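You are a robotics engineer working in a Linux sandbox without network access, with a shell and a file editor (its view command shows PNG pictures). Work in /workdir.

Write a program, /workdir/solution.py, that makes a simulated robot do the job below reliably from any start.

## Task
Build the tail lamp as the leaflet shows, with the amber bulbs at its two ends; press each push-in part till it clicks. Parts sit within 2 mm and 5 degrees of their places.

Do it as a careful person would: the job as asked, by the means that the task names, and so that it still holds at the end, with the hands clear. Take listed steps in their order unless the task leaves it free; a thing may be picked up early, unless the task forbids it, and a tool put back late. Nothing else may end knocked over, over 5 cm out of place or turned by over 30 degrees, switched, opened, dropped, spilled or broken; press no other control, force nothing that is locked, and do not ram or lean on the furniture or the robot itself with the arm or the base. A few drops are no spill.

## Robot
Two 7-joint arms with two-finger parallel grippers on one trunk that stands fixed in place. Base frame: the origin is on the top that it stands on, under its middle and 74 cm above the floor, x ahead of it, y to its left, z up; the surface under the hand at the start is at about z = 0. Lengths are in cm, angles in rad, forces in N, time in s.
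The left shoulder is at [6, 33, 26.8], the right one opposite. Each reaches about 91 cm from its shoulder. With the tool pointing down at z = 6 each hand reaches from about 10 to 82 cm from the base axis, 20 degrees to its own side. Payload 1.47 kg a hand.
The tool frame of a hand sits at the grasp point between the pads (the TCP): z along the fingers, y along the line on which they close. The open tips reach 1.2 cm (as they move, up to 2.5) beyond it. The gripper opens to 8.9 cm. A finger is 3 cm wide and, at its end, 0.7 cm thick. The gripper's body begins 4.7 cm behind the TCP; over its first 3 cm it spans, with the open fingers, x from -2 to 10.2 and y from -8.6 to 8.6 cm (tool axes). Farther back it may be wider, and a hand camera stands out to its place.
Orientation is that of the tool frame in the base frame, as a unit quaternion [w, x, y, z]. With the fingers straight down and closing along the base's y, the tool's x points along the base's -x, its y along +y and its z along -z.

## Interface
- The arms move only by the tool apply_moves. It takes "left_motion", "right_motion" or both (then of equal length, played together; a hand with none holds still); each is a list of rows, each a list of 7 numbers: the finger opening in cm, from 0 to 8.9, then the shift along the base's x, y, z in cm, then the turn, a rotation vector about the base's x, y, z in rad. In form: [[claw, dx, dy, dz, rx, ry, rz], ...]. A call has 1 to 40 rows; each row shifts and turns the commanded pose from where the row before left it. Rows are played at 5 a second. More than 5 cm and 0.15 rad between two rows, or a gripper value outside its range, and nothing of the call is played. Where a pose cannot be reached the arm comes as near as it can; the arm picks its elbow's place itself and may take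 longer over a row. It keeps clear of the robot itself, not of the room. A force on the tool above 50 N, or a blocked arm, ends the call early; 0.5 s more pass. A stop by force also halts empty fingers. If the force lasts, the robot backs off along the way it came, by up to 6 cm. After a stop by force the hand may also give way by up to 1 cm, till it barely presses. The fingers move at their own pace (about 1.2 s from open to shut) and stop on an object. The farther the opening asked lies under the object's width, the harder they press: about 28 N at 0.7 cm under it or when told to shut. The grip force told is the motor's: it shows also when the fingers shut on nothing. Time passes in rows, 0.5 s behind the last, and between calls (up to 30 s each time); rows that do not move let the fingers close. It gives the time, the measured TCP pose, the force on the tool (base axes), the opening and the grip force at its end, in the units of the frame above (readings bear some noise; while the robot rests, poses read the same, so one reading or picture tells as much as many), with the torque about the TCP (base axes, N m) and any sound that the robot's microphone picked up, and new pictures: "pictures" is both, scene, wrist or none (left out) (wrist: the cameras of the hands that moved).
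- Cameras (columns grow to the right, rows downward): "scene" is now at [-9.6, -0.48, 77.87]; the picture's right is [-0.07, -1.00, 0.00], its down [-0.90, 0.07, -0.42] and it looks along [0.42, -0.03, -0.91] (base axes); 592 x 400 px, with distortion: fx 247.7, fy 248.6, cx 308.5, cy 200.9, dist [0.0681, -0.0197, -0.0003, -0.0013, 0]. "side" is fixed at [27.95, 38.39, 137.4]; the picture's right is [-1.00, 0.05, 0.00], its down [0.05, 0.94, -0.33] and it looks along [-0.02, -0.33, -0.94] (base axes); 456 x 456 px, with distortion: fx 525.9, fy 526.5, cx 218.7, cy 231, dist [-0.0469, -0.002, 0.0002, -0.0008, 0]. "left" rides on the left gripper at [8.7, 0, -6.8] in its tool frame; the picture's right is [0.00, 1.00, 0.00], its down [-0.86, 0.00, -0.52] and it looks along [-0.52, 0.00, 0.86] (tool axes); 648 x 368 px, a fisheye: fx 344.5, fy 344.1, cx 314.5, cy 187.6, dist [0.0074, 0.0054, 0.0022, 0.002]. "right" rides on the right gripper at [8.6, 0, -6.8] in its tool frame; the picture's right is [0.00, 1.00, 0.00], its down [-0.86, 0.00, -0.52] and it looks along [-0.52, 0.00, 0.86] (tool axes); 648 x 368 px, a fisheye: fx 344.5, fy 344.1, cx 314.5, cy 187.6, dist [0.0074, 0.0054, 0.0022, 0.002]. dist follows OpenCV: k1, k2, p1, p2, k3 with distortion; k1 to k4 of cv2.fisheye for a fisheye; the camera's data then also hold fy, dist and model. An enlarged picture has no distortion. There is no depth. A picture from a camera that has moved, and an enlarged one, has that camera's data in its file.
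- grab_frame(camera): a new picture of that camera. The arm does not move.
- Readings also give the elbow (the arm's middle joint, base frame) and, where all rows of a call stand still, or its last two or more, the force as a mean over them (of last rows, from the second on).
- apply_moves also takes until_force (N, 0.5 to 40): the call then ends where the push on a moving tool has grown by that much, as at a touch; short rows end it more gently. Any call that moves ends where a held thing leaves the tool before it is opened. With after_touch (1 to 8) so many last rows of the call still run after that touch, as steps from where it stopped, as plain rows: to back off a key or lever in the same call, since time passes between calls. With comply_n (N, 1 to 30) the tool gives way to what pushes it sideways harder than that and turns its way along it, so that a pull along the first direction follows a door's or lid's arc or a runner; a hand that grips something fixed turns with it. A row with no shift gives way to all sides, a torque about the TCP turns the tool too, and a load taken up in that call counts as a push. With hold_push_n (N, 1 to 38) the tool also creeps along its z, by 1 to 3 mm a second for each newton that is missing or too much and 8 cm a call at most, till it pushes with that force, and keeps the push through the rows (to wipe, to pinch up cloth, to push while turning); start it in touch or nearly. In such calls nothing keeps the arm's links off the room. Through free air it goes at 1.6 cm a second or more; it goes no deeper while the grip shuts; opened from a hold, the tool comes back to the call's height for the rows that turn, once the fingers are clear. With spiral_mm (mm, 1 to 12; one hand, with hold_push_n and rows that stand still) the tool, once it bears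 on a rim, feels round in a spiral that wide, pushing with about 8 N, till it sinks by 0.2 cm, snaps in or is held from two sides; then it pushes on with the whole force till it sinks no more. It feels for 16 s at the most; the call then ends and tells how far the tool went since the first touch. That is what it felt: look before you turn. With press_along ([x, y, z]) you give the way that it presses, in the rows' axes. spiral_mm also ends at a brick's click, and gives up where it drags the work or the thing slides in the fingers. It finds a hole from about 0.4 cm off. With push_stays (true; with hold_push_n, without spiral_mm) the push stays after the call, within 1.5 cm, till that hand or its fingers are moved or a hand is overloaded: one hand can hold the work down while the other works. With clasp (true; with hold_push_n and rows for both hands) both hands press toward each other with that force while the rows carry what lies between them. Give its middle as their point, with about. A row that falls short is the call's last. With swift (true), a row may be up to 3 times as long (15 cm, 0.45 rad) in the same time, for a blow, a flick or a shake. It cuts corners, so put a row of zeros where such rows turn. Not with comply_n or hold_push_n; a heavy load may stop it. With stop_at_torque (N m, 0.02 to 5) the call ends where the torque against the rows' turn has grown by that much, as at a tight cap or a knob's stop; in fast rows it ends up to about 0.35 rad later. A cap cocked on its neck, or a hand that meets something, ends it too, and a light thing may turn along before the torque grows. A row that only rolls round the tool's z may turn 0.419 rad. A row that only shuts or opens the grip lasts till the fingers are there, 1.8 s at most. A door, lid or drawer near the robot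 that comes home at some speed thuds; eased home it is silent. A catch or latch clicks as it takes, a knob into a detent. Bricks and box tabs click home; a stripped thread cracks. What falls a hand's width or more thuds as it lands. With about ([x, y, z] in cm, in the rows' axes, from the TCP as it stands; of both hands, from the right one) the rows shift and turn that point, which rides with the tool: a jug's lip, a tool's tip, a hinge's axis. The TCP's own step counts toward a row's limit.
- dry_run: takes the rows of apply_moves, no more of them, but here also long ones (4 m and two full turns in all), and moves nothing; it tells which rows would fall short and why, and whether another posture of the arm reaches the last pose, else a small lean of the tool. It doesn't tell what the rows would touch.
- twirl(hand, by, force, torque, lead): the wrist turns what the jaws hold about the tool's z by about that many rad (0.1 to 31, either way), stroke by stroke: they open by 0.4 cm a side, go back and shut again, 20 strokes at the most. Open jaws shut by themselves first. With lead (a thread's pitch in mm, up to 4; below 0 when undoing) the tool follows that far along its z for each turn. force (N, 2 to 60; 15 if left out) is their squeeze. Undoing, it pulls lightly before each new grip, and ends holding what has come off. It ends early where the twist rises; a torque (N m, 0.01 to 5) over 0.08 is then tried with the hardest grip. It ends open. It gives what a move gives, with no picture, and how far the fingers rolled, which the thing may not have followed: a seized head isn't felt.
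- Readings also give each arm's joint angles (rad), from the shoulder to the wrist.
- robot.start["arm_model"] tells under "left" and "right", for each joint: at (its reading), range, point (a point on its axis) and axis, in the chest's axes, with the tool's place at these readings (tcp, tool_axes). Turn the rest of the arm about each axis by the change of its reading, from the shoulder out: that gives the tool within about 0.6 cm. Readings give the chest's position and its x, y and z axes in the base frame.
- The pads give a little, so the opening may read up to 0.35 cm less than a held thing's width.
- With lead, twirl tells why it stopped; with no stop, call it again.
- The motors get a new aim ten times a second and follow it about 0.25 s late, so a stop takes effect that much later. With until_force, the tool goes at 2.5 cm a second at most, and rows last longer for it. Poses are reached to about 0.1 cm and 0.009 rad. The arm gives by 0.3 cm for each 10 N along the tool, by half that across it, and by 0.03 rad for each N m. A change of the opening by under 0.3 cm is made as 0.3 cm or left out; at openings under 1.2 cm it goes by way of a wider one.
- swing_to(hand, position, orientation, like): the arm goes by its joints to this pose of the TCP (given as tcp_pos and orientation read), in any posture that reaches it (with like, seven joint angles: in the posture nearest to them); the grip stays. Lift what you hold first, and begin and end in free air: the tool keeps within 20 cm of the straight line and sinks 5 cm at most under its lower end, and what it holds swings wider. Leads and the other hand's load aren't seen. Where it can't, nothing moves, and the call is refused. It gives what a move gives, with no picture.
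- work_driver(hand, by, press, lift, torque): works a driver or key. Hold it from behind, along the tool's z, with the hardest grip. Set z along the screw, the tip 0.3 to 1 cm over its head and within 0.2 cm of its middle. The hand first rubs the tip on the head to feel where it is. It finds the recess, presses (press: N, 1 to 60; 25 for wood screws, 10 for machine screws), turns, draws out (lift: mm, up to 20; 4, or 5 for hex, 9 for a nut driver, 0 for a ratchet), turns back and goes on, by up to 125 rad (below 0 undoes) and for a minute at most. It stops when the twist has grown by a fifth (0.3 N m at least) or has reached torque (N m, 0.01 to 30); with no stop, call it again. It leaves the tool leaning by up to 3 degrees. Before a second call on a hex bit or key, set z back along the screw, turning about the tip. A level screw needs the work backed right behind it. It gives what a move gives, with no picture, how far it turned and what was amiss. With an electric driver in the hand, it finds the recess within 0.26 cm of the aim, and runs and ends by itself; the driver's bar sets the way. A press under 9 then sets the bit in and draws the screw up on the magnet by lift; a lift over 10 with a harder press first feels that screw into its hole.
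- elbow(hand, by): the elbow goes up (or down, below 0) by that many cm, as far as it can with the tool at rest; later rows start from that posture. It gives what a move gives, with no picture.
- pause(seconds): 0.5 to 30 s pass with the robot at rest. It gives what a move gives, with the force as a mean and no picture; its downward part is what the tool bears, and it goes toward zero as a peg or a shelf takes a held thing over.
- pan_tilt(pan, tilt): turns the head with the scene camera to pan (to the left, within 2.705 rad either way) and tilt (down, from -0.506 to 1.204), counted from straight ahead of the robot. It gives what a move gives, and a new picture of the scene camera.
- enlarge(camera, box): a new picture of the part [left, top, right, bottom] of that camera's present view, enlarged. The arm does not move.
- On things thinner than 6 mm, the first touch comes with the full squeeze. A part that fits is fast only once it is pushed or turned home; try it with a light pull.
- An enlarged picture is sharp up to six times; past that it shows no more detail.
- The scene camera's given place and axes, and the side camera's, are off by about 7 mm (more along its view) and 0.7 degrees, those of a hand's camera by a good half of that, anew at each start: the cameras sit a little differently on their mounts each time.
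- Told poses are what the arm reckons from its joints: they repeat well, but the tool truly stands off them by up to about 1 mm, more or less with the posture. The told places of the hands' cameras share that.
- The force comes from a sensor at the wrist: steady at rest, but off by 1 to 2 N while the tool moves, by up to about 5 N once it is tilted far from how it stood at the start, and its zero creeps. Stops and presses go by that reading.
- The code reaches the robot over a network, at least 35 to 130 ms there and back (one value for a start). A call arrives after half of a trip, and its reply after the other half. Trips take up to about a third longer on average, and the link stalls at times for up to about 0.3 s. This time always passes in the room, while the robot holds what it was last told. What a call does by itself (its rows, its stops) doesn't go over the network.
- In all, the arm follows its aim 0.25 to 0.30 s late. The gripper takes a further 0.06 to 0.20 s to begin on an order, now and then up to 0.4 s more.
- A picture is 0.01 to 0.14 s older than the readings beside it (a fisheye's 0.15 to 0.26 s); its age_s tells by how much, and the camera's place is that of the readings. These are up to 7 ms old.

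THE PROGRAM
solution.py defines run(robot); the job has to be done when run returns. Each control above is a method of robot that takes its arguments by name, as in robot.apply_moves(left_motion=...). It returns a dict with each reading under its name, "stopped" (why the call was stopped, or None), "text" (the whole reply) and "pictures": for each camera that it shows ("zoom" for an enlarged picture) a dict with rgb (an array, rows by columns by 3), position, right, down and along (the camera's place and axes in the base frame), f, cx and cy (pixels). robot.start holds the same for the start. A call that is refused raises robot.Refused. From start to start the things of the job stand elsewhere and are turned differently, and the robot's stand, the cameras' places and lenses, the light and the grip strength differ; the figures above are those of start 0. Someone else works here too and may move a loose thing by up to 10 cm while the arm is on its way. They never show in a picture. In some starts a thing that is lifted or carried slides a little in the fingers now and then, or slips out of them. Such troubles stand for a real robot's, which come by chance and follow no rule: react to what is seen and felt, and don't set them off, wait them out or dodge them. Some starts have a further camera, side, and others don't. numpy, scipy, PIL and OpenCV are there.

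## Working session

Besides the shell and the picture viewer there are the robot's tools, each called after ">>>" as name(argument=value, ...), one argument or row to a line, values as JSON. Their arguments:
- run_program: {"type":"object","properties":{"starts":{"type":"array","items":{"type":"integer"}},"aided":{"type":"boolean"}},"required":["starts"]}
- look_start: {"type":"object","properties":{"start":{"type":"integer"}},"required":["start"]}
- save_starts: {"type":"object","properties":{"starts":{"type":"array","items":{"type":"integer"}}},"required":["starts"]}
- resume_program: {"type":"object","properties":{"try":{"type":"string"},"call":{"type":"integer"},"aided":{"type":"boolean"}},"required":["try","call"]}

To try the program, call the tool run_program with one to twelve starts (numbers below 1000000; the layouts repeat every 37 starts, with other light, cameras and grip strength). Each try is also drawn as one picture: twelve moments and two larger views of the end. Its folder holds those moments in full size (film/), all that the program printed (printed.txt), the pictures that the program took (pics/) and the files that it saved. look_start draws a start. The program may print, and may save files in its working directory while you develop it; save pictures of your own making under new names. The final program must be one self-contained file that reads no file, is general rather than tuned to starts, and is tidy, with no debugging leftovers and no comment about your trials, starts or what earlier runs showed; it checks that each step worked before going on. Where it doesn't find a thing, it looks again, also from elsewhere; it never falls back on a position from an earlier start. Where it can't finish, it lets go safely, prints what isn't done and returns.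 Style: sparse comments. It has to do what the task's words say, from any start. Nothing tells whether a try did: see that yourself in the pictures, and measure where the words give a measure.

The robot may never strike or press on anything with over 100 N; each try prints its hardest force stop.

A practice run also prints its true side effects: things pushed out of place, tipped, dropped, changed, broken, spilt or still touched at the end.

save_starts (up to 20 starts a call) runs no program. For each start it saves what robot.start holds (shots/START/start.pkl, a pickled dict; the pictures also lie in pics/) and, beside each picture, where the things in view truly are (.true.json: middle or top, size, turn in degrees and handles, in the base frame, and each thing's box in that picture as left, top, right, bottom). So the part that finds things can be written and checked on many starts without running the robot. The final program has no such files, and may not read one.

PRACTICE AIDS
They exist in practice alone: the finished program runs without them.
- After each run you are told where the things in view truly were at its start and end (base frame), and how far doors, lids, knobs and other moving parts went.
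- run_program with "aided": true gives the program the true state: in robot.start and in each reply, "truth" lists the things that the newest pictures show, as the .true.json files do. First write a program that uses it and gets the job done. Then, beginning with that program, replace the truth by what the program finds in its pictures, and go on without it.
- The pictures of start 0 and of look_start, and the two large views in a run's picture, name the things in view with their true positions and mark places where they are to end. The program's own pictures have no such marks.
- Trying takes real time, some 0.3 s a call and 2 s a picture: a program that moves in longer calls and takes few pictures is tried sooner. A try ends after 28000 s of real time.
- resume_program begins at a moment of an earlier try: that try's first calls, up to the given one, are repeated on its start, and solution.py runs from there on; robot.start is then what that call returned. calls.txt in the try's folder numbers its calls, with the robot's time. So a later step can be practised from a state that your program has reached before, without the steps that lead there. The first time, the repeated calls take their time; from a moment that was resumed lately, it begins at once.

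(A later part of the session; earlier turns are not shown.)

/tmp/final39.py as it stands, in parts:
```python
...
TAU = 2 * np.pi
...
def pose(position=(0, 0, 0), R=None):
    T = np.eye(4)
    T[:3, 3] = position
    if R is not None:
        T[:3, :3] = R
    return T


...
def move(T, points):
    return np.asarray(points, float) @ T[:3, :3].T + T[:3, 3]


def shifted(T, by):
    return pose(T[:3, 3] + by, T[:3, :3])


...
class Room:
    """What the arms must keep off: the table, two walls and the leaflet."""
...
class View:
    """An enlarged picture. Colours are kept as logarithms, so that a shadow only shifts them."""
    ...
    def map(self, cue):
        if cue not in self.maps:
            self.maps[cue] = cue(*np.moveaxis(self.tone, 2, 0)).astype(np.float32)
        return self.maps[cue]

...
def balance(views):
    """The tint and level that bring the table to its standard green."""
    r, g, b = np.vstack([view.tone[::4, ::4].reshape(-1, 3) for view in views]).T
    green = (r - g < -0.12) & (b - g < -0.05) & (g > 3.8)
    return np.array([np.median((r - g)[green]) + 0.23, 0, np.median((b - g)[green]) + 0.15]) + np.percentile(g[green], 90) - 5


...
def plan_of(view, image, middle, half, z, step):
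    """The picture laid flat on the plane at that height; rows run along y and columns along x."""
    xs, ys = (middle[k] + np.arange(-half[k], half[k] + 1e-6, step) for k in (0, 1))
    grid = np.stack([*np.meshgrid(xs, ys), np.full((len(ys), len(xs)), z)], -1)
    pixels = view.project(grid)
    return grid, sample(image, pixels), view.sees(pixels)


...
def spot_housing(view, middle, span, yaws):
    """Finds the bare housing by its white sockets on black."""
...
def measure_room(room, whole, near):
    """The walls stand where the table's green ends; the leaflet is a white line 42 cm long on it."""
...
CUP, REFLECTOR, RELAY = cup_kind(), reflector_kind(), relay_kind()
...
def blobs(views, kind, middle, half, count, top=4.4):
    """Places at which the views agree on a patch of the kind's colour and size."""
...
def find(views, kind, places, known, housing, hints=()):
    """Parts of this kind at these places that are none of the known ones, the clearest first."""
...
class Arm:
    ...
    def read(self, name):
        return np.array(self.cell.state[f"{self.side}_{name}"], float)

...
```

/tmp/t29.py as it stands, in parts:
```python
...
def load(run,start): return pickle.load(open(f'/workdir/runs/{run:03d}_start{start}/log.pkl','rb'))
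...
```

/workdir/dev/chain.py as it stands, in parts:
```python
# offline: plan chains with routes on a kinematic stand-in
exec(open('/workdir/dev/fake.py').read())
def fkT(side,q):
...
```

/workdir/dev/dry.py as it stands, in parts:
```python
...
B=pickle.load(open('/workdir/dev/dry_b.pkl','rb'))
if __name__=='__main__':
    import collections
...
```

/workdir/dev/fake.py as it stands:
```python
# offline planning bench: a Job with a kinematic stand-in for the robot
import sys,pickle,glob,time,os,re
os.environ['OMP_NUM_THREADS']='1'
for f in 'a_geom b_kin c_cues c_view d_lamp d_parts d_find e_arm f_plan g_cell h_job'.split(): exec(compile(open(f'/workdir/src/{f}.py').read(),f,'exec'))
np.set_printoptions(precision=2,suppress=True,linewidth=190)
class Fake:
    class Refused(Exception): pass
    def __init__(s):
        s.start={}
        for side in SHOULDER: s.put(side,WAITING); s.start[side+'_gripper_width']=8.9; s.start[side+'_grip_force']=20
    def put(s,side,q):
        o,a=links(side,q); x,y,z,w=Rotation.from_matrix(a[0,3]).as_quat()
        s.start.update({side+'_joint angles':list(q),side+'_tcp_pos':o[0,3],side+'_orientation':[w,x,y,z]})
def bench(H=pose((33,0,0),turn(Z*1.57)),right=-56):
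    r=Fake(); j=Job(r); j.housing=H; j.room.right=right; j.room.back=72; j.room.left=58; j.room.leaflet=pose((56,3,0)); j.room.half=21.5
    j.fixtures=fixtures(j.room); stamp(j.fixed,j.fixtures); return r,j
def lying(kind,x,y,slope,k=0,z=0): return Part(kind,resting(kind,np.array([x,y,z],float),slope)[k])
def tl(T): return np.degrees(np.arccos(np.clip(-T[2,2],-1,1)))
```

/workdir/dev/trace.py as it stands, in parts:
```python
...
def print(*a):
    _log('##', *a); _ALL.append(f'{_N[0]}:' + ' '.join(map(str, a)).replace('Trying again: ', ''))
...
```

```bash
cd /workdir && python - <<'E'
L=[l.split() for l in open('runs/039_start240/calls.txt')]
print(' '.join(p[0]+':'+p[1].split('.')[0]+p[3][:2] for p in L if 1500<float(p[1])<2300 and p[3][:2] not in('pa',)))
E
ls runs/039_start240/pics | sed -n '401,404p'; grep -n "def measure_room" -A45 src/d_lamp.py
```

```text
777:1504sw 779:1505en 780:1508sw 782:1509en 783:1512sw 785:1513en 786:1517sw 788:1518en 789:1524sw 791:1525en 792:1528sw 794:1529en 795:1531sw 797:1533en 798:1535sw 800:1536en 801:1542sw 803:1543en 804:1546sw 806:1547en 807:1549sw 809:1551en 810:1554sw 812:1555en 813:1561sw 814:1563ap 815:1565sw 817:1566en 818:1569sw 820:1570en 821:1572sw 823:1573en 824:1576sw 826:1578en 827:1583sw 828:1585sw 830:1586en 831:1587sw 832:1589sw 833:1590sw 835:1592en 836:1594sw 838:1595en 839:1598sw 841:1599en 842:1605sw 844:1606en 845:1608sw 847:1610en 848:1611sw 850:1613en 851:1615sw 853:1616en 854:1621sw 856:1622en 857:1625sw 859:1626en 860:1629sw 862:1631en 863:1633sw 865:1634en 866:1640sw 868:1642en 869:1644sw 871:1645en 872:1647sw 874:1648en 875:1651sw 877:1652en 878:1659sw 880:1660en 881:1663sw 883:1664en 884:1666sw 886:1667en 887:1670sw 889:1671en 890:1677sw 891:1680sw 893:1681en 894:1683sw 896:1684en 897:1687sw 899:1688en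 900:1691sw 902:1692en 903:1696sw 905:1698en 906:1700sw 908:1701en 909:1704sw 911:1705en 912:1707sw 914:1709en 915:1714sw 917:1715en 918:1718sw 920:1719en 921:1721sw 923:1723en 924:1725sw 926:1726en 927:1731sw 929:1732en 930:1735sw 932:1736en 933:1738sw 935:1740en 936:1744sw 938:1745en 939:1750sw 941:1751en 942:1754sw 944:1756en 945:1758sw 947:1759en 948:1762sw 950:1763en 951:1767sw 953:1769en 954:1771sw 956:1772en 957:1774sw 959:1776en 960:1779sw 962:1781en 963:1786sw 964:1788sw 966:1789en 967:1791sw 969:1793en 970:1795sw 972:1796en 973:1799sw 975:1800en 976:1805sw 978:1806en 979:1808sw 981:1810en 982:1812sw 984:1813en 985:1816sw 987:1817en 988:1824sw 990:1825en 991:1827sw 993:1828en 994:1830sw 996:1831en 997:1833sw 999:1835en 1000:1840sw 1002:1841en 1003:1843sw 1005:1845en 1006:1848sw 1008:1849en 1009:1852sw 1011:1853en 1012:1858sw 1014:1860en 1015:1862sw 1017:1863en 1018:1865sw 1020:1866en 1021:1869sw 1023:1870en 1024:1875sw 1026:1876en 1027:1879sw 1029:1880en 1030:1883sw 1032:1884en 1033:1886sw 1035:1888en 1036:1893sw 1037:1895sw 1039:1896en 1040:1898sw 1042:1900en 1043:1902sw 1045:1903en 1046:1906sw 1048:1908en 1049:1912sw 1051:1913en 1052:1916sw 1054:1917en 1055:1919sw 1057:1921en 1058:1923sw 1060:1924en 1061:1929sw 1063:1930en 1064:1933sw 1066:1934en 1067:1936sw 1069:1937en 1070:1940sw 1072:1941en 1073:1945sw 1075:1946en 1076:1949sw 1078:1950en 1079:1952sw 1081:1953en 1082:1956sw 1084:1958en 1085:1961sw 1087:1963en 1088:1965sw 1090:1966en 1091:1969sw 1093:1970en 1094:1973sw 1096:1974en 1097:1979sw 1099:1980en 1100:1983sw 1102:1984en 1103:1986sw 1105:1988en 1106:1991sw 1108:1993en 1109:1997sw 1110:1999sw 1112:2001en 1113:2003sw 1115:2005en 1116:2007sw 1118:2008en 1119:2011sw 1121:2012en 1122:2017sw 1124:2018en 1125:2021sw 1127:2023en 1128:2025sw 1130:2026en 1131:2029sw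 1133:2030en 1134:2037sw 1136:2038en 1137:2040sw 1139:2041en 1140:2043sw 1142:2044en 1143:2046sw 1145:2048en 1146:2053sw 1148:2054en 1149:2057sw 1151:2059en 1152:2061sw 1154:2062en 1155:2065sw 1157:2066en 1158:2072sw 1160:2073en 1161:2075sw 1163:2076en 1164:2078sw 1166:2079en 1167:2082sw 1169:2083en 1170:2088sw 1172:2089en 1173:2092sw 1175:2093en 1176:2095sw 1178:2097en 1179:2099sw 1181:2101en 1182:2107sw 1183:2109sw 1185:2110en 1186:2112sw 1188:2114en 1189:2116sw 1191:2117en 1192:2120sw 1194:2122en 1195:2126sw 1197:2128en 1198:2130sw 1200:2131en 1201:2134sw 1203:2135en 1204:2137sw 1206:2138en 1207:2144sw 1209:2145en 1210:2148sw 1212:2149en 1213:2151sw 1215:2152en 1216:2155sw 1218:2156en 1219:2161sw 1221:2162en 1222:2164sw 1224:2166en 1225:2167sw 1227:2169en 1228:2172sw 1230:2173en 1231:2179sw 1233:2180en 1234:2183sw 1236:2184en 1237:2187sw 1239:2189en 1240:2191sw 1242:2193en 1243:2197sw 1245:2198en 1246:2201sw 1248:2203en 1249:2205sw 1251:2206en 1252:2210sw 1253:2212sw 1255:2213en 1256:2216sw 1258:2217en 1259:2218sw 1261:2220en 1262:2222sw 1264:2223en 1265:2228sw 1266:2230sw 1268:2232en 1269:2234sw 1271:2235en 1272:2238sw 1274:2239en 1275:2242sw 1277:2243en 1278:2247sw 1280:2249en 1281:2251sw 1283:2252en 1284:2254sw 1286:2255en 1287:2258sw 1289:2259en 1290:2264sw 1292:2265en 1293:2268sw 1295:2269en 1296:2271sw 1298:2272en 1299:2275sw 1301:2276en 1302:2281sw 1304:2282en 1305:2284sw 1307:2285en 1308:2287sw 1310:2288en 1311:2292sw 1313:2293en 1314:2297sw 1316:2298en
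1507_zoom.json
1507_zoom.png
150_zoom.json
150_zoom.png
94:def measure_room(room, whole, near):
95-    """The walls stand where the table's green ends; the leaflet is a white line 42 cm long on it."""
96-    grid, plan, seen = plan_of(whole, whole.map(green), (45, 0), (45, 80), 0, 0.5)
97-    _, labels, stats, _ = cv2.connectedComponentsWithStats(((plan > 0.5) & seen).astype(np.uint8))
98-    middle = labels[np.abs(grid[..., 1]) < 45]
99-    table = (stats[labels, cv2.CC_STAT_AREA] > 1200) & np.isin(labels, middle[middle > 0])
100-    x, y = np.where(table, grid[..., 0], 0), np.where(table, grid[..., 1], 0)
101-    ahead, beside = (grid[0, :, 0] > 40) & (grid[0, :, 0] < 64), np.abs(np.abs(grid[:, 0, 1]) - 37) < 9
102-    room.right = min(room.right, np.percentile(y.min(0)[ahead], 30) + 1)
103-    room.left = max(room.left, np.percentile(y.max(0)[ahead], 60))
104-    room.back = max(room.back, np.percentile(x.max(1)[beside], 70) - 1)
105-    foot = [(0.5, y, 0) for y in np.linspace(-20.3, 20.3, 15)]
106-    before = [(-0.5, y, 0) for y in np.linspace(-20, 20, 15)] + [(0.4, y, 0) for y in (-23, -22.2, -21.8, 21.8, 22.2, 23)]
107-    paper = near.map(grey) * ramp(near.map(light), 4.6, 4.9)
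108-    layers = [(paper, np.array(foot)), (1 - paper, np.array(before))]
109-    score, T = locate(near, layers, (55, 0), (12, 25), np.arange(-0.3, 0.31, 0.015))
110-    if score > 0.4:
111-        room.leaflet, room.half = T, 21.5
112-
113-
114-def fixtures(room):
115-    stand = np.vstack([oblong(9, room.half, 0, 8.6), oblong(0.5, room.half, 26, 15.5)])
116-    column = Shape([lathe((7.0, 0), (7.0, 1.6), n=24), lathe((5.0, 0), (5.0, 22), n=24)])
117-    trunk = Shape([lathe((5.2, 0), (5.2, 5.5), n=24), lathe((3.5, 0), (3.5, 30), n=16)])
118-    return [(Shape([stand]), room.leaflet), (trunk, pose()), *((column, pose(place * (1, 1, 0))) for place in SHOULDER.values())]
119-
120-
121-def calibrate(views, rough, opening):
122-    """The hand camera's true place on its mount, and the housing's pose, from views of the housing and the open fingers."""
123-    placed = []
124-    for view in views:
125-        T = spot_housing(view, rough[:2, 3], (4, 4), heading(rough) + np.arange(-0.12, 0.121, 0.015))
126-        if T is None:
127-            return None
128-        T = fit([view], [(WHITE_PIECES, light)], T, (0.5, 0.5, 0.8, 0.008, 0.008, 0.03), (0.7, 0.5, 0.3, 0.2))
129-        placed.append(fit([view], [(HOUSING, None)], T, (0.1, 0.1, 0.2, 0.008, 0.008, 0.005), (0.12, 0.1)))
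130-    spread = np.r_[0.5, 0.5, 0.5, 0.008, 0.008, 0.008, 2, 2, 0.01, 1e-4, 1e-4, 0.05, 0.3, np.full(3 * len(views), 0.03)]
131-    fingers, whole = finger_shape(opening), [copy.copy(view) for view in views]
132-    shapes = [HOUSING] * len(views) + [fingers] * len(views)
133-
134-    def scene(x):
135-        """The poses of the housing and the camera in each view, then those of the fingers and the camera on the tool."""
136-        cameras = [shifted(nudged(view.told, x[:6]), by) for view, by in zip(views, x[13:].reshape(-1, 3))]
137-        on_tool = pose(x[12] * CAMERA[:3, 2]), nudged(CAMERA, x[:6])
138-        return [(nudged(rough, x[6:12]), camera) for camera in cameras] + [on_tool] * len(views)
139-
```

```bash
cd /workdir && python - <<'E'
import cv2,glob,json,numpy as np,os
L=[l.split() for l in open('runs/039_start240/calls.txt')]
last=[p for p in L if p[3].startswith('dry')]
print([ (p[0],p[1]) for p in last[-6:]])
en=[p for p in L if p[3].startswith('enl')]
fs=sorted(glob.glob('runs/039_start240/pics/*_zoom.png'),key=lambda f:int(os.path.basename(f).split('_')[0]))
print(len(en),len(fs),fs[:2])
k=int(last[-1][0])
idx=[i for i,p in enumerate(en) if int(p[0])>k][0]
print(' '.join(p[0]+':'+p[1]+p[3][:2] for p in L[k-4:k+14]))
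ims=[]
for i in range(idx-3,idx+13):
    im=cv2.imread(fs[i]); im=cv2.resize(im,(320,320)); j=json.load(open(fs[i][:-4]+'.json'))
    cv2.putText(im,f"{en[i][0]} {np.round(j['position']).astype(int).tolist()}",(3,14),0,.45,(0,255,255),1); ims.append(im)
cv2.imwrite('pics/m.png',np.vstack([np.hstack(ims[r*4:r*4+4]) for r in range(4)]))
E
grep -n "room\b" runs/037_start60/log.txt | head -3; sed -n '576,900p' runs/037_start60/log.txt | grep "inspect  =\|shove\|pick\|set_down\|##" | cut -c1-170 | head -50
```

```text
[('724', '1418.2'), ('3056', '4938.1'), ('3082', '5021.8'), ('3109', '5123.4'), ('3138', '5221.1'), ('3163', '5313.9')]
922 922 ['runs/039_start240/pics/003_zoom.png', 'runs/039_start240/pics/004_zoom.png']
3160:5280.2en 3161:5312.4ap 3162:5313.8sw 3163:5313.9dr 3164:5321.4ap 3165:5323.2ap 3166:5326.1ap 3167:5328.9ap 3168:5330.9sw 3169:5332.0pa 3170:5332.2en 3171:5333.7sw 3172:5334.8pa 3173:5334.9en 3174:5336.2sw 3175:5337.4pa 3176:5337.5en 3177:5365.6sw
576:> make_room left <small lens [ 17.05 -38.69   1.24] t90 y162 s0.56>
595:> make_room right <small lens [ 17.01 -38.68   1.3 ] t90 y162 s0.56>
619:> make_room right <small lens [ 17.39 -39.15   1.37] t90 y162 s0.56>
< inspect  = [right [V100 V101 V102]] <small lens [ 17.01 -38.68   1.3 ] t90 y162 s0.56> 1.4s
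> shove right <small lens [ 17.01 -38.68   1.3 ] t90 y162 s0.56>
< shove  = True  0.6s
< inspect  = [right [V103 V104 V105]] <small lens [ 17.39 -39.15   1.37] t90 y162 s0.56> 1.3s
< inspect  = [right [V106 V107 V108]] <small lens [ 17.36 -39.16   1.39] t89 y162 s0.56> 1.5s
> shove right <small lens [ 17.36 -39.16   1.39] t89 y162 s0.56>
## Trying again: the small lens does not lie as it was seen.
< inspect  = [right [V113 V114 V115]] <small lens [ 15.85 -45.54   1.34] t90 y159 s0.63> 1.9s
< inspect  = [right [V116 V117 V118]] <small lens [ 15.86 -45.56   1.35] t90 y159 s0.63> 1.5s
> shove right <small lens [ 15.86 -45.56   1.35] t90 y159 s0.63>
< shove  = True  4.0s
< inspect  = [right [V119 V120 V121]] <small lens [ 16.08 -45.24   1.35] t90 y159 s0.63> 2.2s
< inspect  = [right [V122 V123 V124]] <small lens [ 16.07 -45.26   1.34] t90 y158 s0.63> 1.6s
> shove right <small lens [ 16.07 -45.26   1.34] t90 y158 s0.63>
< shove  = True  3.3s
< inspect  = [right [V125 V126 V127]] <small lens [ 16.32 -44.8    1.34] t90 y159 s0.63> 1.5s
< inspect  = [right [V128 V129 V130]] <small lens [ 16.3  -44.83   1.38] t90 y159 s0.63> 1.6s
> shove right <small lens [ 16.3  -44.83   1.38] t90 y159 s0.63>
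< shove  = True  3.7s
< inspect  = [right [V131 V132 V133]] <small lens [ 17.56 -43.56   1.38] t90 y158 s0.63> 2.1s
> pick left <small lens [ 17.56 -43.56   1.38] t90 y158 s0.63> {[-0.   -3.41  1.96] t70 y90} 4.20
> set_down left {[47.69 51.03  5.51] t160 y-30}
< inspect  = [left [V134 V135 V136]] <small lens [48.   50.9   1.28] t89 y60 s1.00> 1.8s
< direct <small lens [28.65 17.7   1.6 ] t0 y-60 s1.00> {[23.67  6.96  2.85] t0 y-169} = [0.66 {[-0.   -0.    3.78] t180 y-90} 4.20 {[23.67  6.96  2.65] t0 y-169}] pitch 
< direct <small lens [49.05 39.3   1.6 ] t0 y-120 s1.00> {[23.67  6.96  2.85] t0 y-169} = [0.42 {[-0.   -0.    3.78] t180 y-90} 4.20 {[23.67  6.96  2.65] t0 y11}] pitch -
< direct <small lens [21.75 16.5   1.6 ] t0 y120 s1.00> {[23.67  6.96  2.85] t0 y-169} = [1.04 {[-0.   -0.36  3.55] t170 y-90} 4.20 {[23.67  6.96  2.65] t0 y-169}] pitch 
> pick left <small lens [48.   50.9   1.28] t89 y60 s1.00> {[-0.   -1.94  2.85] t120 y90} 4.20
> set_down left {[23.43 17.47  2.85] t120 y-150}
< inspect  = [left [V137 V138 V139]] <small lens [21.76 16.58  1.59] t0 y119 s1.00> 1.2s
< direct <small lens [21.76 16.58  1.59] t0 y119 s1.00> {[23.67  6.96  2.85] t0 y-169} = [1.04 {[-0.   -0.36  3.55] t170 y90} 4.20 {[23.67  6.96  2.65] t0 y-169}] pitch -
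< direct <small lens [21.76 16.58  1.59] t0 y119 s1.00> {[23.67  6.96  2.85] t0 y-169} = [0.36 {[0.   0.   3.78] t180 y90} 4.20 {[23.67  6.96  2.65] t0 y-169}] pitch -0 t
> pick right <small lens [21.76 16.58  1.59] t0 y119 s1.00> {[0.   0.   3.78] t180 y90} 4.20Traceback (most recent call last):
  File "<stdin>", line 13, in <module>
IndexError: list index out of range
```

View /workdir/pics/m.png

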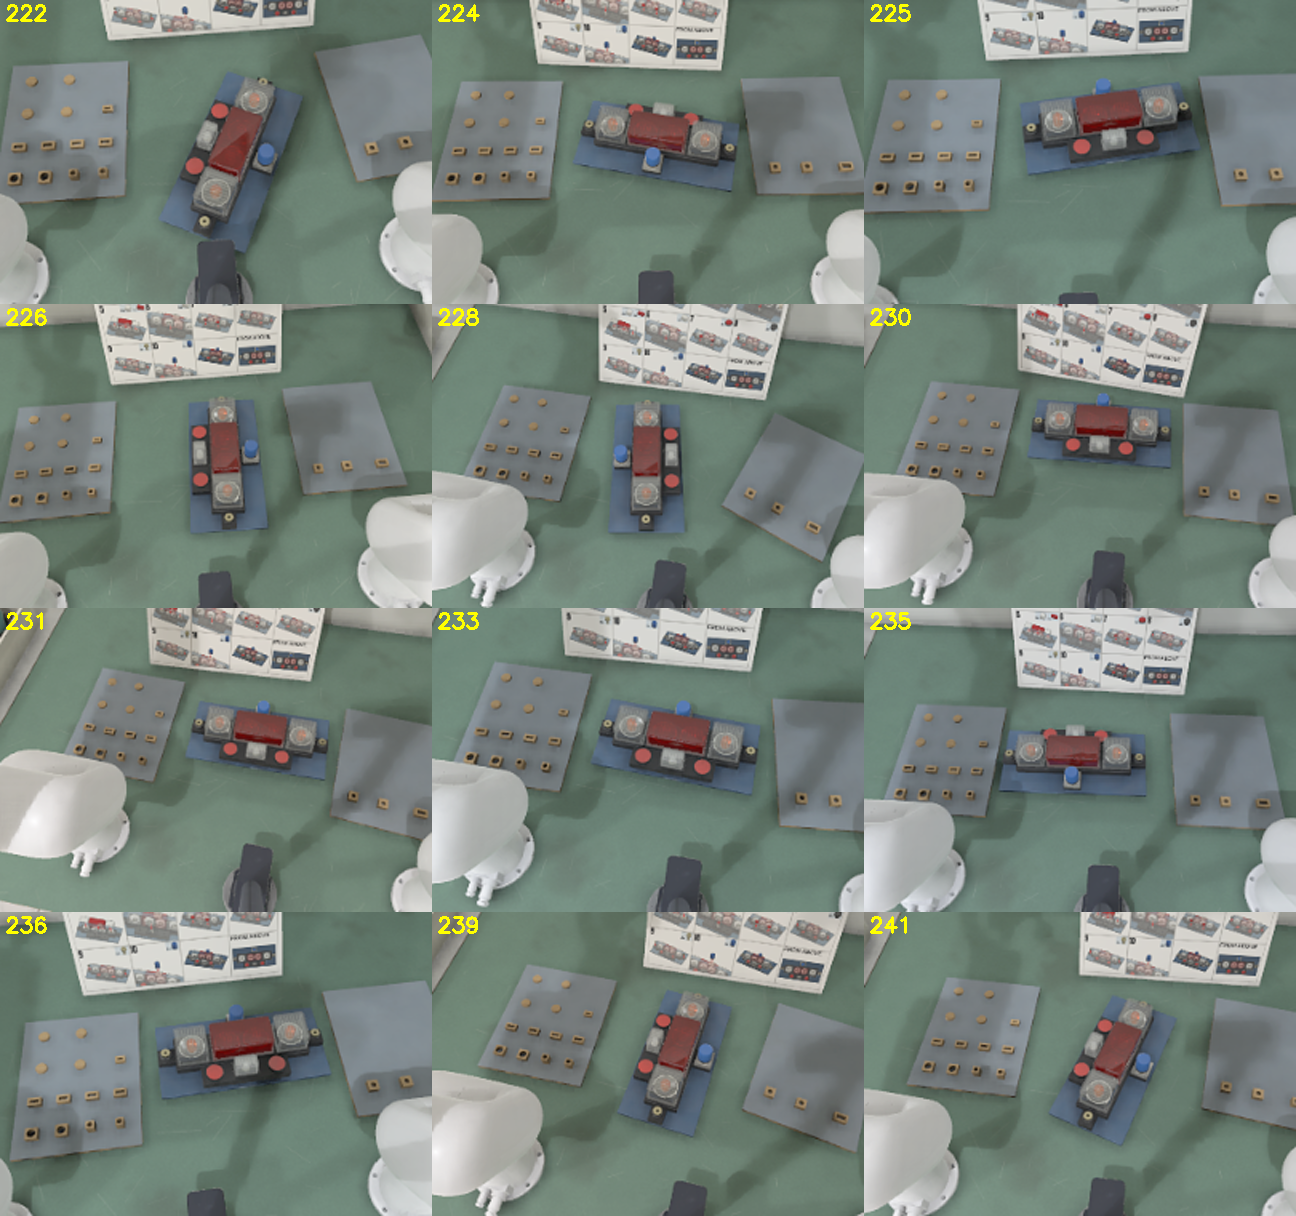

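```bash
cd /workdir && python - <<'E'
import cv2,glob,json,numpy as np,os
L=[l.split() for l in open('runs/039_start240/calls.txt')]
en=[p for p in L if p[3].startswith('enl')]
fs=sorted(glob.glob('runs/039_start240/pics/*_zoom.png'),key=lambda f:int(os.path.basename(f).split('_')[0]))
print(' '.join(p[0]+':'+p[1]+p[3][:2] for p in L[712:740]))
idx=[i for i,p in enumerate(en) if int(p[0])>724][0]
i2=[i for i,p in enumerate(en) if int(p[0])>3056][0]
ims=[]
for i in [*range(idx-3,idx+5),i2-3,i2-1,i2,i2+2,len(fs)-6,len(fs)-3,len(fs)-2,len(fs)-1]:
    im=cv2.imread(fs[i]); im=cv2.resize(im,(300,300)); j=json.load(open(fs[i][:-4]+'.json'))
    cv2.putText(im,f"{en[i][0]} {np.round(j['position']).astype(int).tolist()}",(3,14),0,.45,(0,255,255),1); ims.append(im)
cv2.imwrite('pics/m.png',np.vstack([np.hstack(ims[r*4:r*4+4]) for r in range(4)]))
print(j.keys())
E
cat src/c_view.py | sed -n 1,60p
```

```text
713:1384.4en 714:1386.2sw 715:1387.3pa 716:1387.5en 717:1388.8sw 718:1391.4sw 719:1392.5pa 720:1392.6en 721:1411.7ap 722:1414.9sw 723:1418.1sw 724:1418.2dr 725:1425.7ap 726:1427.7ap 727:1430.7ap 728:1432.9ap 729:1434.2sw 730:1435.4pa 731:1435.5en 732:1438.3sw 733:1439.5pa 734:1439.6en 735:1443.1sw 736:1444.2pa 737:1444.3en 738:1445.9sw 739:1447.0pa 740:1447.2en
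dict_keys(['position', 'right', 'down', 'along', 'f', 'cx', 'cy', 'age_s'])


# ---------------------------------------------------------------- pictures

class View:
    """An enlarged picture. Colours are kept as logarithms, so that a shadow only shifts them."""

    def __init__(self, picture, mount=np.eye(4), white=np.zeros(3)):
        U, _, W = np.linalg.svd(np.c_[picture["right"], picture["down"], picture["along"]])
        self.told = pose(picture["position"], U @ W)
        self.pose = self.told @ mount
        self.f, self.centre = picture["f"], np.array([picture["cx"], picture["cy"]])
        self.size = np.array(picture["rgb"].shape[1::-1])
        self.tone = (np.log(cv2.GaussianBlur(picture["rgb"].astype(np.float32), (0, 0), 0.8) + 10) - white).astype(np.float32)
        self.free = np.ones(self.tone.shape[:2], np.uint8)
        self.maps = {}

    @property
    def eye(self):
        return self.pose[:3, 3]

    def project(self, points, camera=None):
        seen = move(inv(self.pose if camera is None else camera), points)
        return self.f * seen[..., :2] / np.maximum(seen[..., 2:], 0.5) + self.centre

    def scale(self, point):
        """Pixels to the centimetre at that point."""
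        return self.f / max((point - self.eye) @ self.pose[:3, 2], 0.5)

    def ground(self, pixels, z=0.0):
        rays = np.c_[(np.atleast_2d(pixels) - self.centre) / self.f, np.ones(len(np.atleast_2d(pixels)))] @ self.pose[:3, :3].T
        return self.eye + rays * (z - self.eye[2]) / np.minimum(rays[:, 2:], -0.05)

    def map(self, cue):
        if cue not in self.maps:
            self.maps[cue] = cue(*np.moveaxis(self.tone, 2, 0)).astype(np.float32)
        return self.maps[cue]

    def sees(self, pixels):
        return sample(self.free, pixels, cv2.BORDER_CONSTANT) > 0

    def without(self, things, margin):
        """The same view, less what these things (shapes with their poses) take up."""
        view = copy.copy(self)
        view.free = self.free.copy()
        for shape, T in things:
            clouds = [move(T, s.corners) for s in shape.solids]
            ahead = [c[(c - self.eye) @ self.pose[:3, 2] > 0.5] for c in clouds]
            taken = paint(np.zeros_like(self.free), [self.project(c) for c in ahead if len(c)])
            if taken.any():
                reach = min(1 + int(margin * self.scale(move(T, shape.middle))), 40)
                view.free &= 1 - cv2.dilate(taken, np.ones((2 * reach + 1,) * 2, np.uint8))
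        return view


def sample(image, pixels, border=cv2.BORDER_REPLICATE):
    flat = np.asarray(pixels, np.float32).reshape(-1, 2)
    padded = np.resize(flat, (len(flat) // 512 + 1, 512, 2)) if len(flat) else np.zeros((1, 512, 2), np.float32)
    values = cv2.remap(image, padded, None, cv2.INTER_LINEAR, borderMode=border)
    return values.reshape(-1, *image.shape[2:])[:len(flat)].reshape(np.shape(pixels)[:-1] + image.shape[2:])
```

View /workdir/pics/m.png

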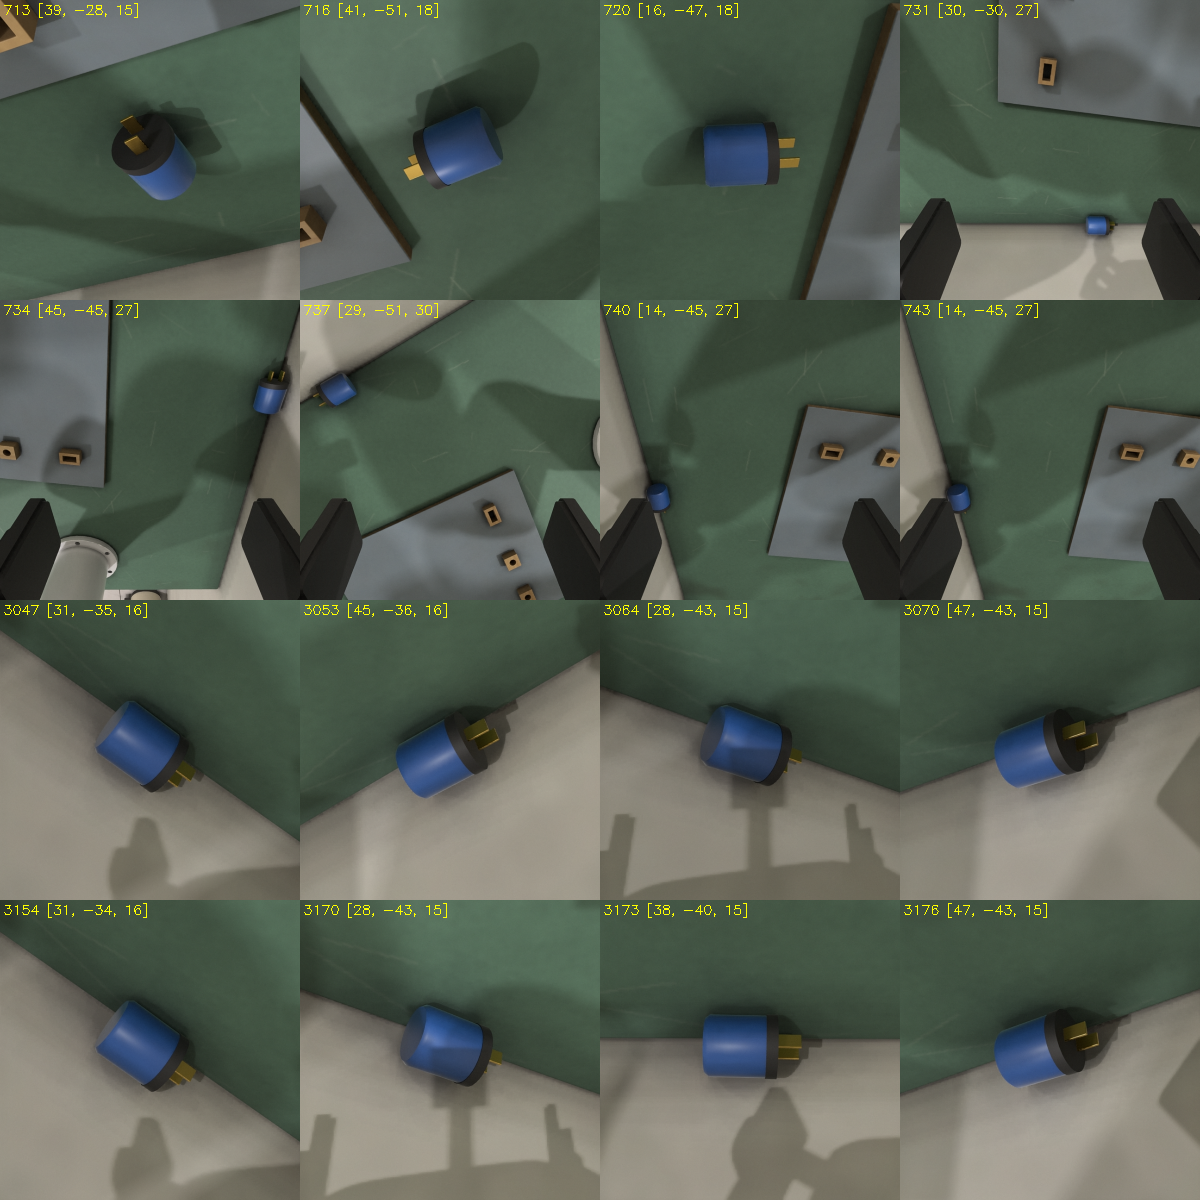

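```bash
cd /workdir && cat dev/go_on.py; cat dev/ed.py; cat > dev/t240.py <<'E'
exec(open('/workdir/dev/fake.py').read())
import json
def load(run,i):
    fs=sorted(glob.glob(f'/workdir/runs/{run}/pics/*_zoom.png'),key=lambda f:int(os.path.basename(f).split('_')[0]))
    j=json.load(open(fs[i][:-4]+'.json')); j={k:np.array(v) if isinstance(v,list) else v for k,v in j.items()}
    j['rgb']=cv2.imread(fs[i])[...,::-1].copy(); return j
def roomof(run,H):
    pics=[load(run,0),load(run,1)]
    whole,near=(View(p,white=balance([View(pics[1])])) for p in pics)
    room=Room(); measure_room(room,whole,near); rough=spot_housing(near,(33,0),(17,17),np.arange(0,TAU,0.04))
    dx,dy=np.array(H)-rough[:2,3]; room.right+=dy; room.back+=dx; room.leaflet=shifted(room.leaflet,(dx-.3,dy,0)); return room
def viewsof(run,calls):
    en=[int(l.split()[0]) for l in open(f'/workdir/runs/{run}/calls.txt') if 'enlarge' in l]
    ps=[load(run,en.index(c)) for c in calls]; w=balance([View(p) for p in ps]); return [View(p,white=w) for p in ps]
if __name__=='__main__' and len(sys.argv)>1:
    for run,H in (('039_start240',(35.5,2.2)),('039_start245',(24.6,1.7))):
        r=roomof(run,H); print(run,r.right,r.back,r.left,r.leaflet[:3,3],r.half)
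    vs=viewsof('039_start240',[731,734,737,740])
    print(blobs(vs,RELAY,(29,-44),(19,19),5))
    vs=viewsof('039_start240',[3170,3173,3176])
    for p in find(vs,RELAY,blobs(vs,RELAY,(35,-56),(6,6),1),[],pose((35.5,2.2,0))): print(p.middle,p.score,p.pose[:3,2],move(p.pose,RELAY.shape.corners).min(0))
E
python dev/t240.py 1; sed -n '595,800p' runs/037_start60/log.txt | grep -A7 "^> shove" | grep "apply\|shove " | cut -c1-150
```

```text
_persist = Job.persist
def _go_on(self, step, tries):
    if tries < 12: return _persist(self, step, tries)
    if not _persist(self, step, 9): print('GAVE UP')
    return True
Job.persist = _go_on
import os; os.chdir('/workdir')
def sub(path, old, new):
    s = open(path).read(); assert s.count(old) == 1, (path, old, s.count(old)); open(path, 'w').write(s.replace(old, new))
def between(path, a, b, new):
    s = open(path).read(); i = s.index(a); j = s.index(b, i); open(path, 'w').write(s[:i] + new + s[j:])
G, K, U, V, L, R, F, A, P, C, J, T = [f'src/{n}.py' for n in 'a_geom b_kin c_cues c_view d_lamp d_parts d_find e_arm f_plan g_cell h_job'.split()] + ['dev/trace.py']
039_start240 -56.8999999999999 77.2000000000001 58.0 [57.2  4.8  0. ] 21.5
039_start245 -54.49999999999989 69.60000000000008 68.0 [48.3 10.7  0. ] 21.5
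[[ 36.69 -58.55   2.08]
 [ 20.01 -28.25   0.69]
 [ 22.23 -28.53   2.78]
 [ 12.78 -62.17   0.69]
 [ 13.89 -60.78   2.78]]
[ 37.42 -58.31   1.29] 0.4416962247545432 [-0.99  0.1   0.06] [ 35.18 -59.84  -0.21]
> shove right <small lens [ 17.01 -38.68   1.3 ] t90 y162 s0.56>
  480 apply r [0. 0. 0.]  -> [ 20.55 -31.    12.95] t23 F[-0.1 -0.1  0.1] w0.00 g18   
  482 apply r [-0.24  0.16 -6.89] until_force=3.5 -> [ 16.96 -39.24   5.48] t35 F[-0.2 -0.3  1.5] w0.00 g18  STOP  touch 
  483 apply r [ 0.52 -1.93  0.  ] hold_push_n=4 -> [ 17.52 -41.26   5.39] t35 F[ 0.3 -0.6  1.7] w0.00 g18   
  484 apply r [0.   0.   6.29]  -> [ 17.49 -41.15  11.64] t35 F[-0.1 -0.2  0. ] w0.00 g18   
< shove  = True  0.6s
> shove right <small lens [ 17.36 -39.16   1.39] t89 y162 s0.56>
  507 apply l [0. 0. 0.]  -> [26.03 33.01 54.3 ] t0 F[-0.2  0.1  0.2] w0.00 g22   
  511 apply l [ 0.   -0.   -6.69] until_force=3.5 -> [ 18.   -40.99   4.91] t20 F[0. 0. 0.] w0.00 g23   
> shove right <small lens [ 15.86 -45.56   1.35] t90 y159 s0.63>
  548 apply l [0. 0. 0.]  -> [26.02 32.99 54.32] t0 F[-0.2  0.1 -0.1] w0.00 g23   
  552 apply l [-0.    0.   -6.84] until_force=3.5 -> [ 16.5  -44.88   5.3 ] t35 F[-0.4 -0.1  1.2] w0.00 g22  STOP  touch 
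  553 apply l [1.   1.73 0.  ] hold_push_n=4 -> [ 17.51 -43.1    5.  ] t35 F[-0.1  0.   0. ] w0.00 g22   
> shove right <small lens [ 16.07 -45.26   1.34] t90 y158 s0.63>
  580 apply r [0. 0. 0.]  -> [ 19.13 -40.2   13.61] t23 F[0.2 0.  0.1] w0.00 g20   
  582 apply r [ 0.    0.   -6.94] until_force=3.5 -> [ 15.91 -43.79   5.39] t36 F[-0.5 -0.2  2.2] w0.00 g20  STOP  touch 
  583 apply r [1.41 1.41 0.  ] hold_push_n=4 -> [ 17.27 -42.36   5.31] t36 F[ 0.  -0.2  0. ] w0.00 g20   
  584 apply r [0.   0.   6.45]  -> [ 17.25 -42.33  11.77] t35 F[-0.2 -0.2 -0.2] w0.00 g20   
< shove  = True  3.3s
> shove right <small lens [ 16.3  -44.83   1.38] t90 y159 s0.63>
  612 apply l [ 0.    0.   -6.75] until_force=3.5 -> [ 16.16 -45.03   5.29] t36 F[-0.1  0.1  1.1] w0.00 g22  STOP  touch 
  613 apply l [1.41 1.41 0.  ] hold_push_n=4 -> [ 17.5  -43.72   5.28] t36 F[-1.2 -1.1  3.8] w0.00 g22   
  614 apply l [0.   0.   6.33]  -> [ 17.6  -43.62  11.36] t36 F[-0.2  0.1 -0.1] w0.00 g23   
```

```bash
cd /workdir; grep -n "def plan_of" -A12 src/*.py | cut -c1-170; grep -n "def green" -A3 src/c_cues.py; cat > dev/t_wall.py <<'E'
exec(open('/workdir/dev/t240.py').read().split("if __name__")[0])
for s,H in ((240,(35.5,2.2)),(245,(24.6,1.7)),(223,(25.4,-5.7)),(232,(29.5,-4.9)),(242,(29,-3.9)),(234,(32.6,.2)),(229,(25.9,1.3))):
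    run=f'039_start{s}'; r=roomof(run,H)
    ps=[load(run,i) for i in range(2,18)]; w=balance([View(p) for p in ps[:4]]); out=[]
    for n,p in enumerate(ps):
        v=View(p,white=w); grid,plan,seen=plan_of(v,v.map(green),(40,-55),(35,14),0,0.25)
        g=cv2.morphologyEx(((plan>.5)&seen).astype(np.uint8),cv2.MORPH_OPEN,np.ones((5,5)))>0
        y=np.where(g,grid[...,1],0).min(0); k=np.where(g,grid[...,1],0).argmin(0)
        ok=(y<r.right+1)&(k>6)&seen[np.maximum(k-6,0),np.arange(len(k))]
        if ok.sum()>40:
            x=grid[0,:,0][ok]; c=np.polyfit(x-35,y[ok],1); out.append(f'{n+2}:{np.median(y[ok]):.1f} x{x.min():.0f}-{x.max():.0f} k{c[0]:.3f}')
    print(s,round(r.right,1),out)
E
python dev/t_wall.py
```

```text
src/d_lamp.py:48:def plan_of(view, image, middle, half, z, step):
src/d_lamp.py-49-    """The picture laid flat on the plane at that height; rows run along y and columns along x."""
src/d_lamp.py-50-    xs, ys = (middle[k] + np.arange(-half[k], half[k] + 1e-6, step) for k in (0, 1))
src/d_lamp.py-51-    grid = np.stack([*np.meshgrid(xs, ys), np.full((len(ys), len(xs)), z)], -1)
src/d_lamp.py-52-    pixels = view.project(grid)
src/d_lamp.py-53-    return grid, sample(image, pixels), view.sees(pixels)
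src/d_lamp.py-54-
src/d_lamp.py-55-
src/d_lamp.py-56-def locate(view, layers, middle, span, yaws):
src/d_lamp.py-57-    """The pose on the table at which each layer's points (all at one height) fall best on its image, and how well."""
src/d_lamp.py-58-    step, best = 0.2, (0, None)
src/d_lamp.py-59-    n = int(max(norm(points[:, :2]).max() for _, points in layers) / step) + 1
src/d_lamp.py-60-    plans = [plan_of(view, image, middle, np.add(span, n * step), points[0, 2], step) for image, points in layers]
18:def green(r, g, b):
19-    return ramp(g - (r + b) / 2, 0.07, 0.12) * ramp(g - r, 0.06, 0.12) * ramp(g - b, -0.02, 0.04)
20-
21-
240 -56.9 ['3:-60.2 x5-38 k0.013', '12:-59.2 x5-52 k0.014', '13:-60.0 x27-73 k-0.034']
245 -54.5 ['12:-55.2 x5-55 k0.006', '13:-54.2 x24-70 k0.005']
223 -63.5 ['12:-64.5 x5-52 k-0.001', '13:-64.2 x32-71 k-0.001']
232 -63.8 ['12:-64.8 x5-51 k-0.006', '13:-65.2 x31-70 k-0.017']
242 -62.9 ['12:-65.2 x5-52 k0.017', '13:-65.0 x32-71 k-0.011']
234 -58.3 ['12:-59.2 x5-53 k0.008', '13:-59.2 x27-74 k0.002']
229 -57.4 ['12:-59.5 x5-53 k0.009', '13:-59.5 x27-74 k-0.016']
```

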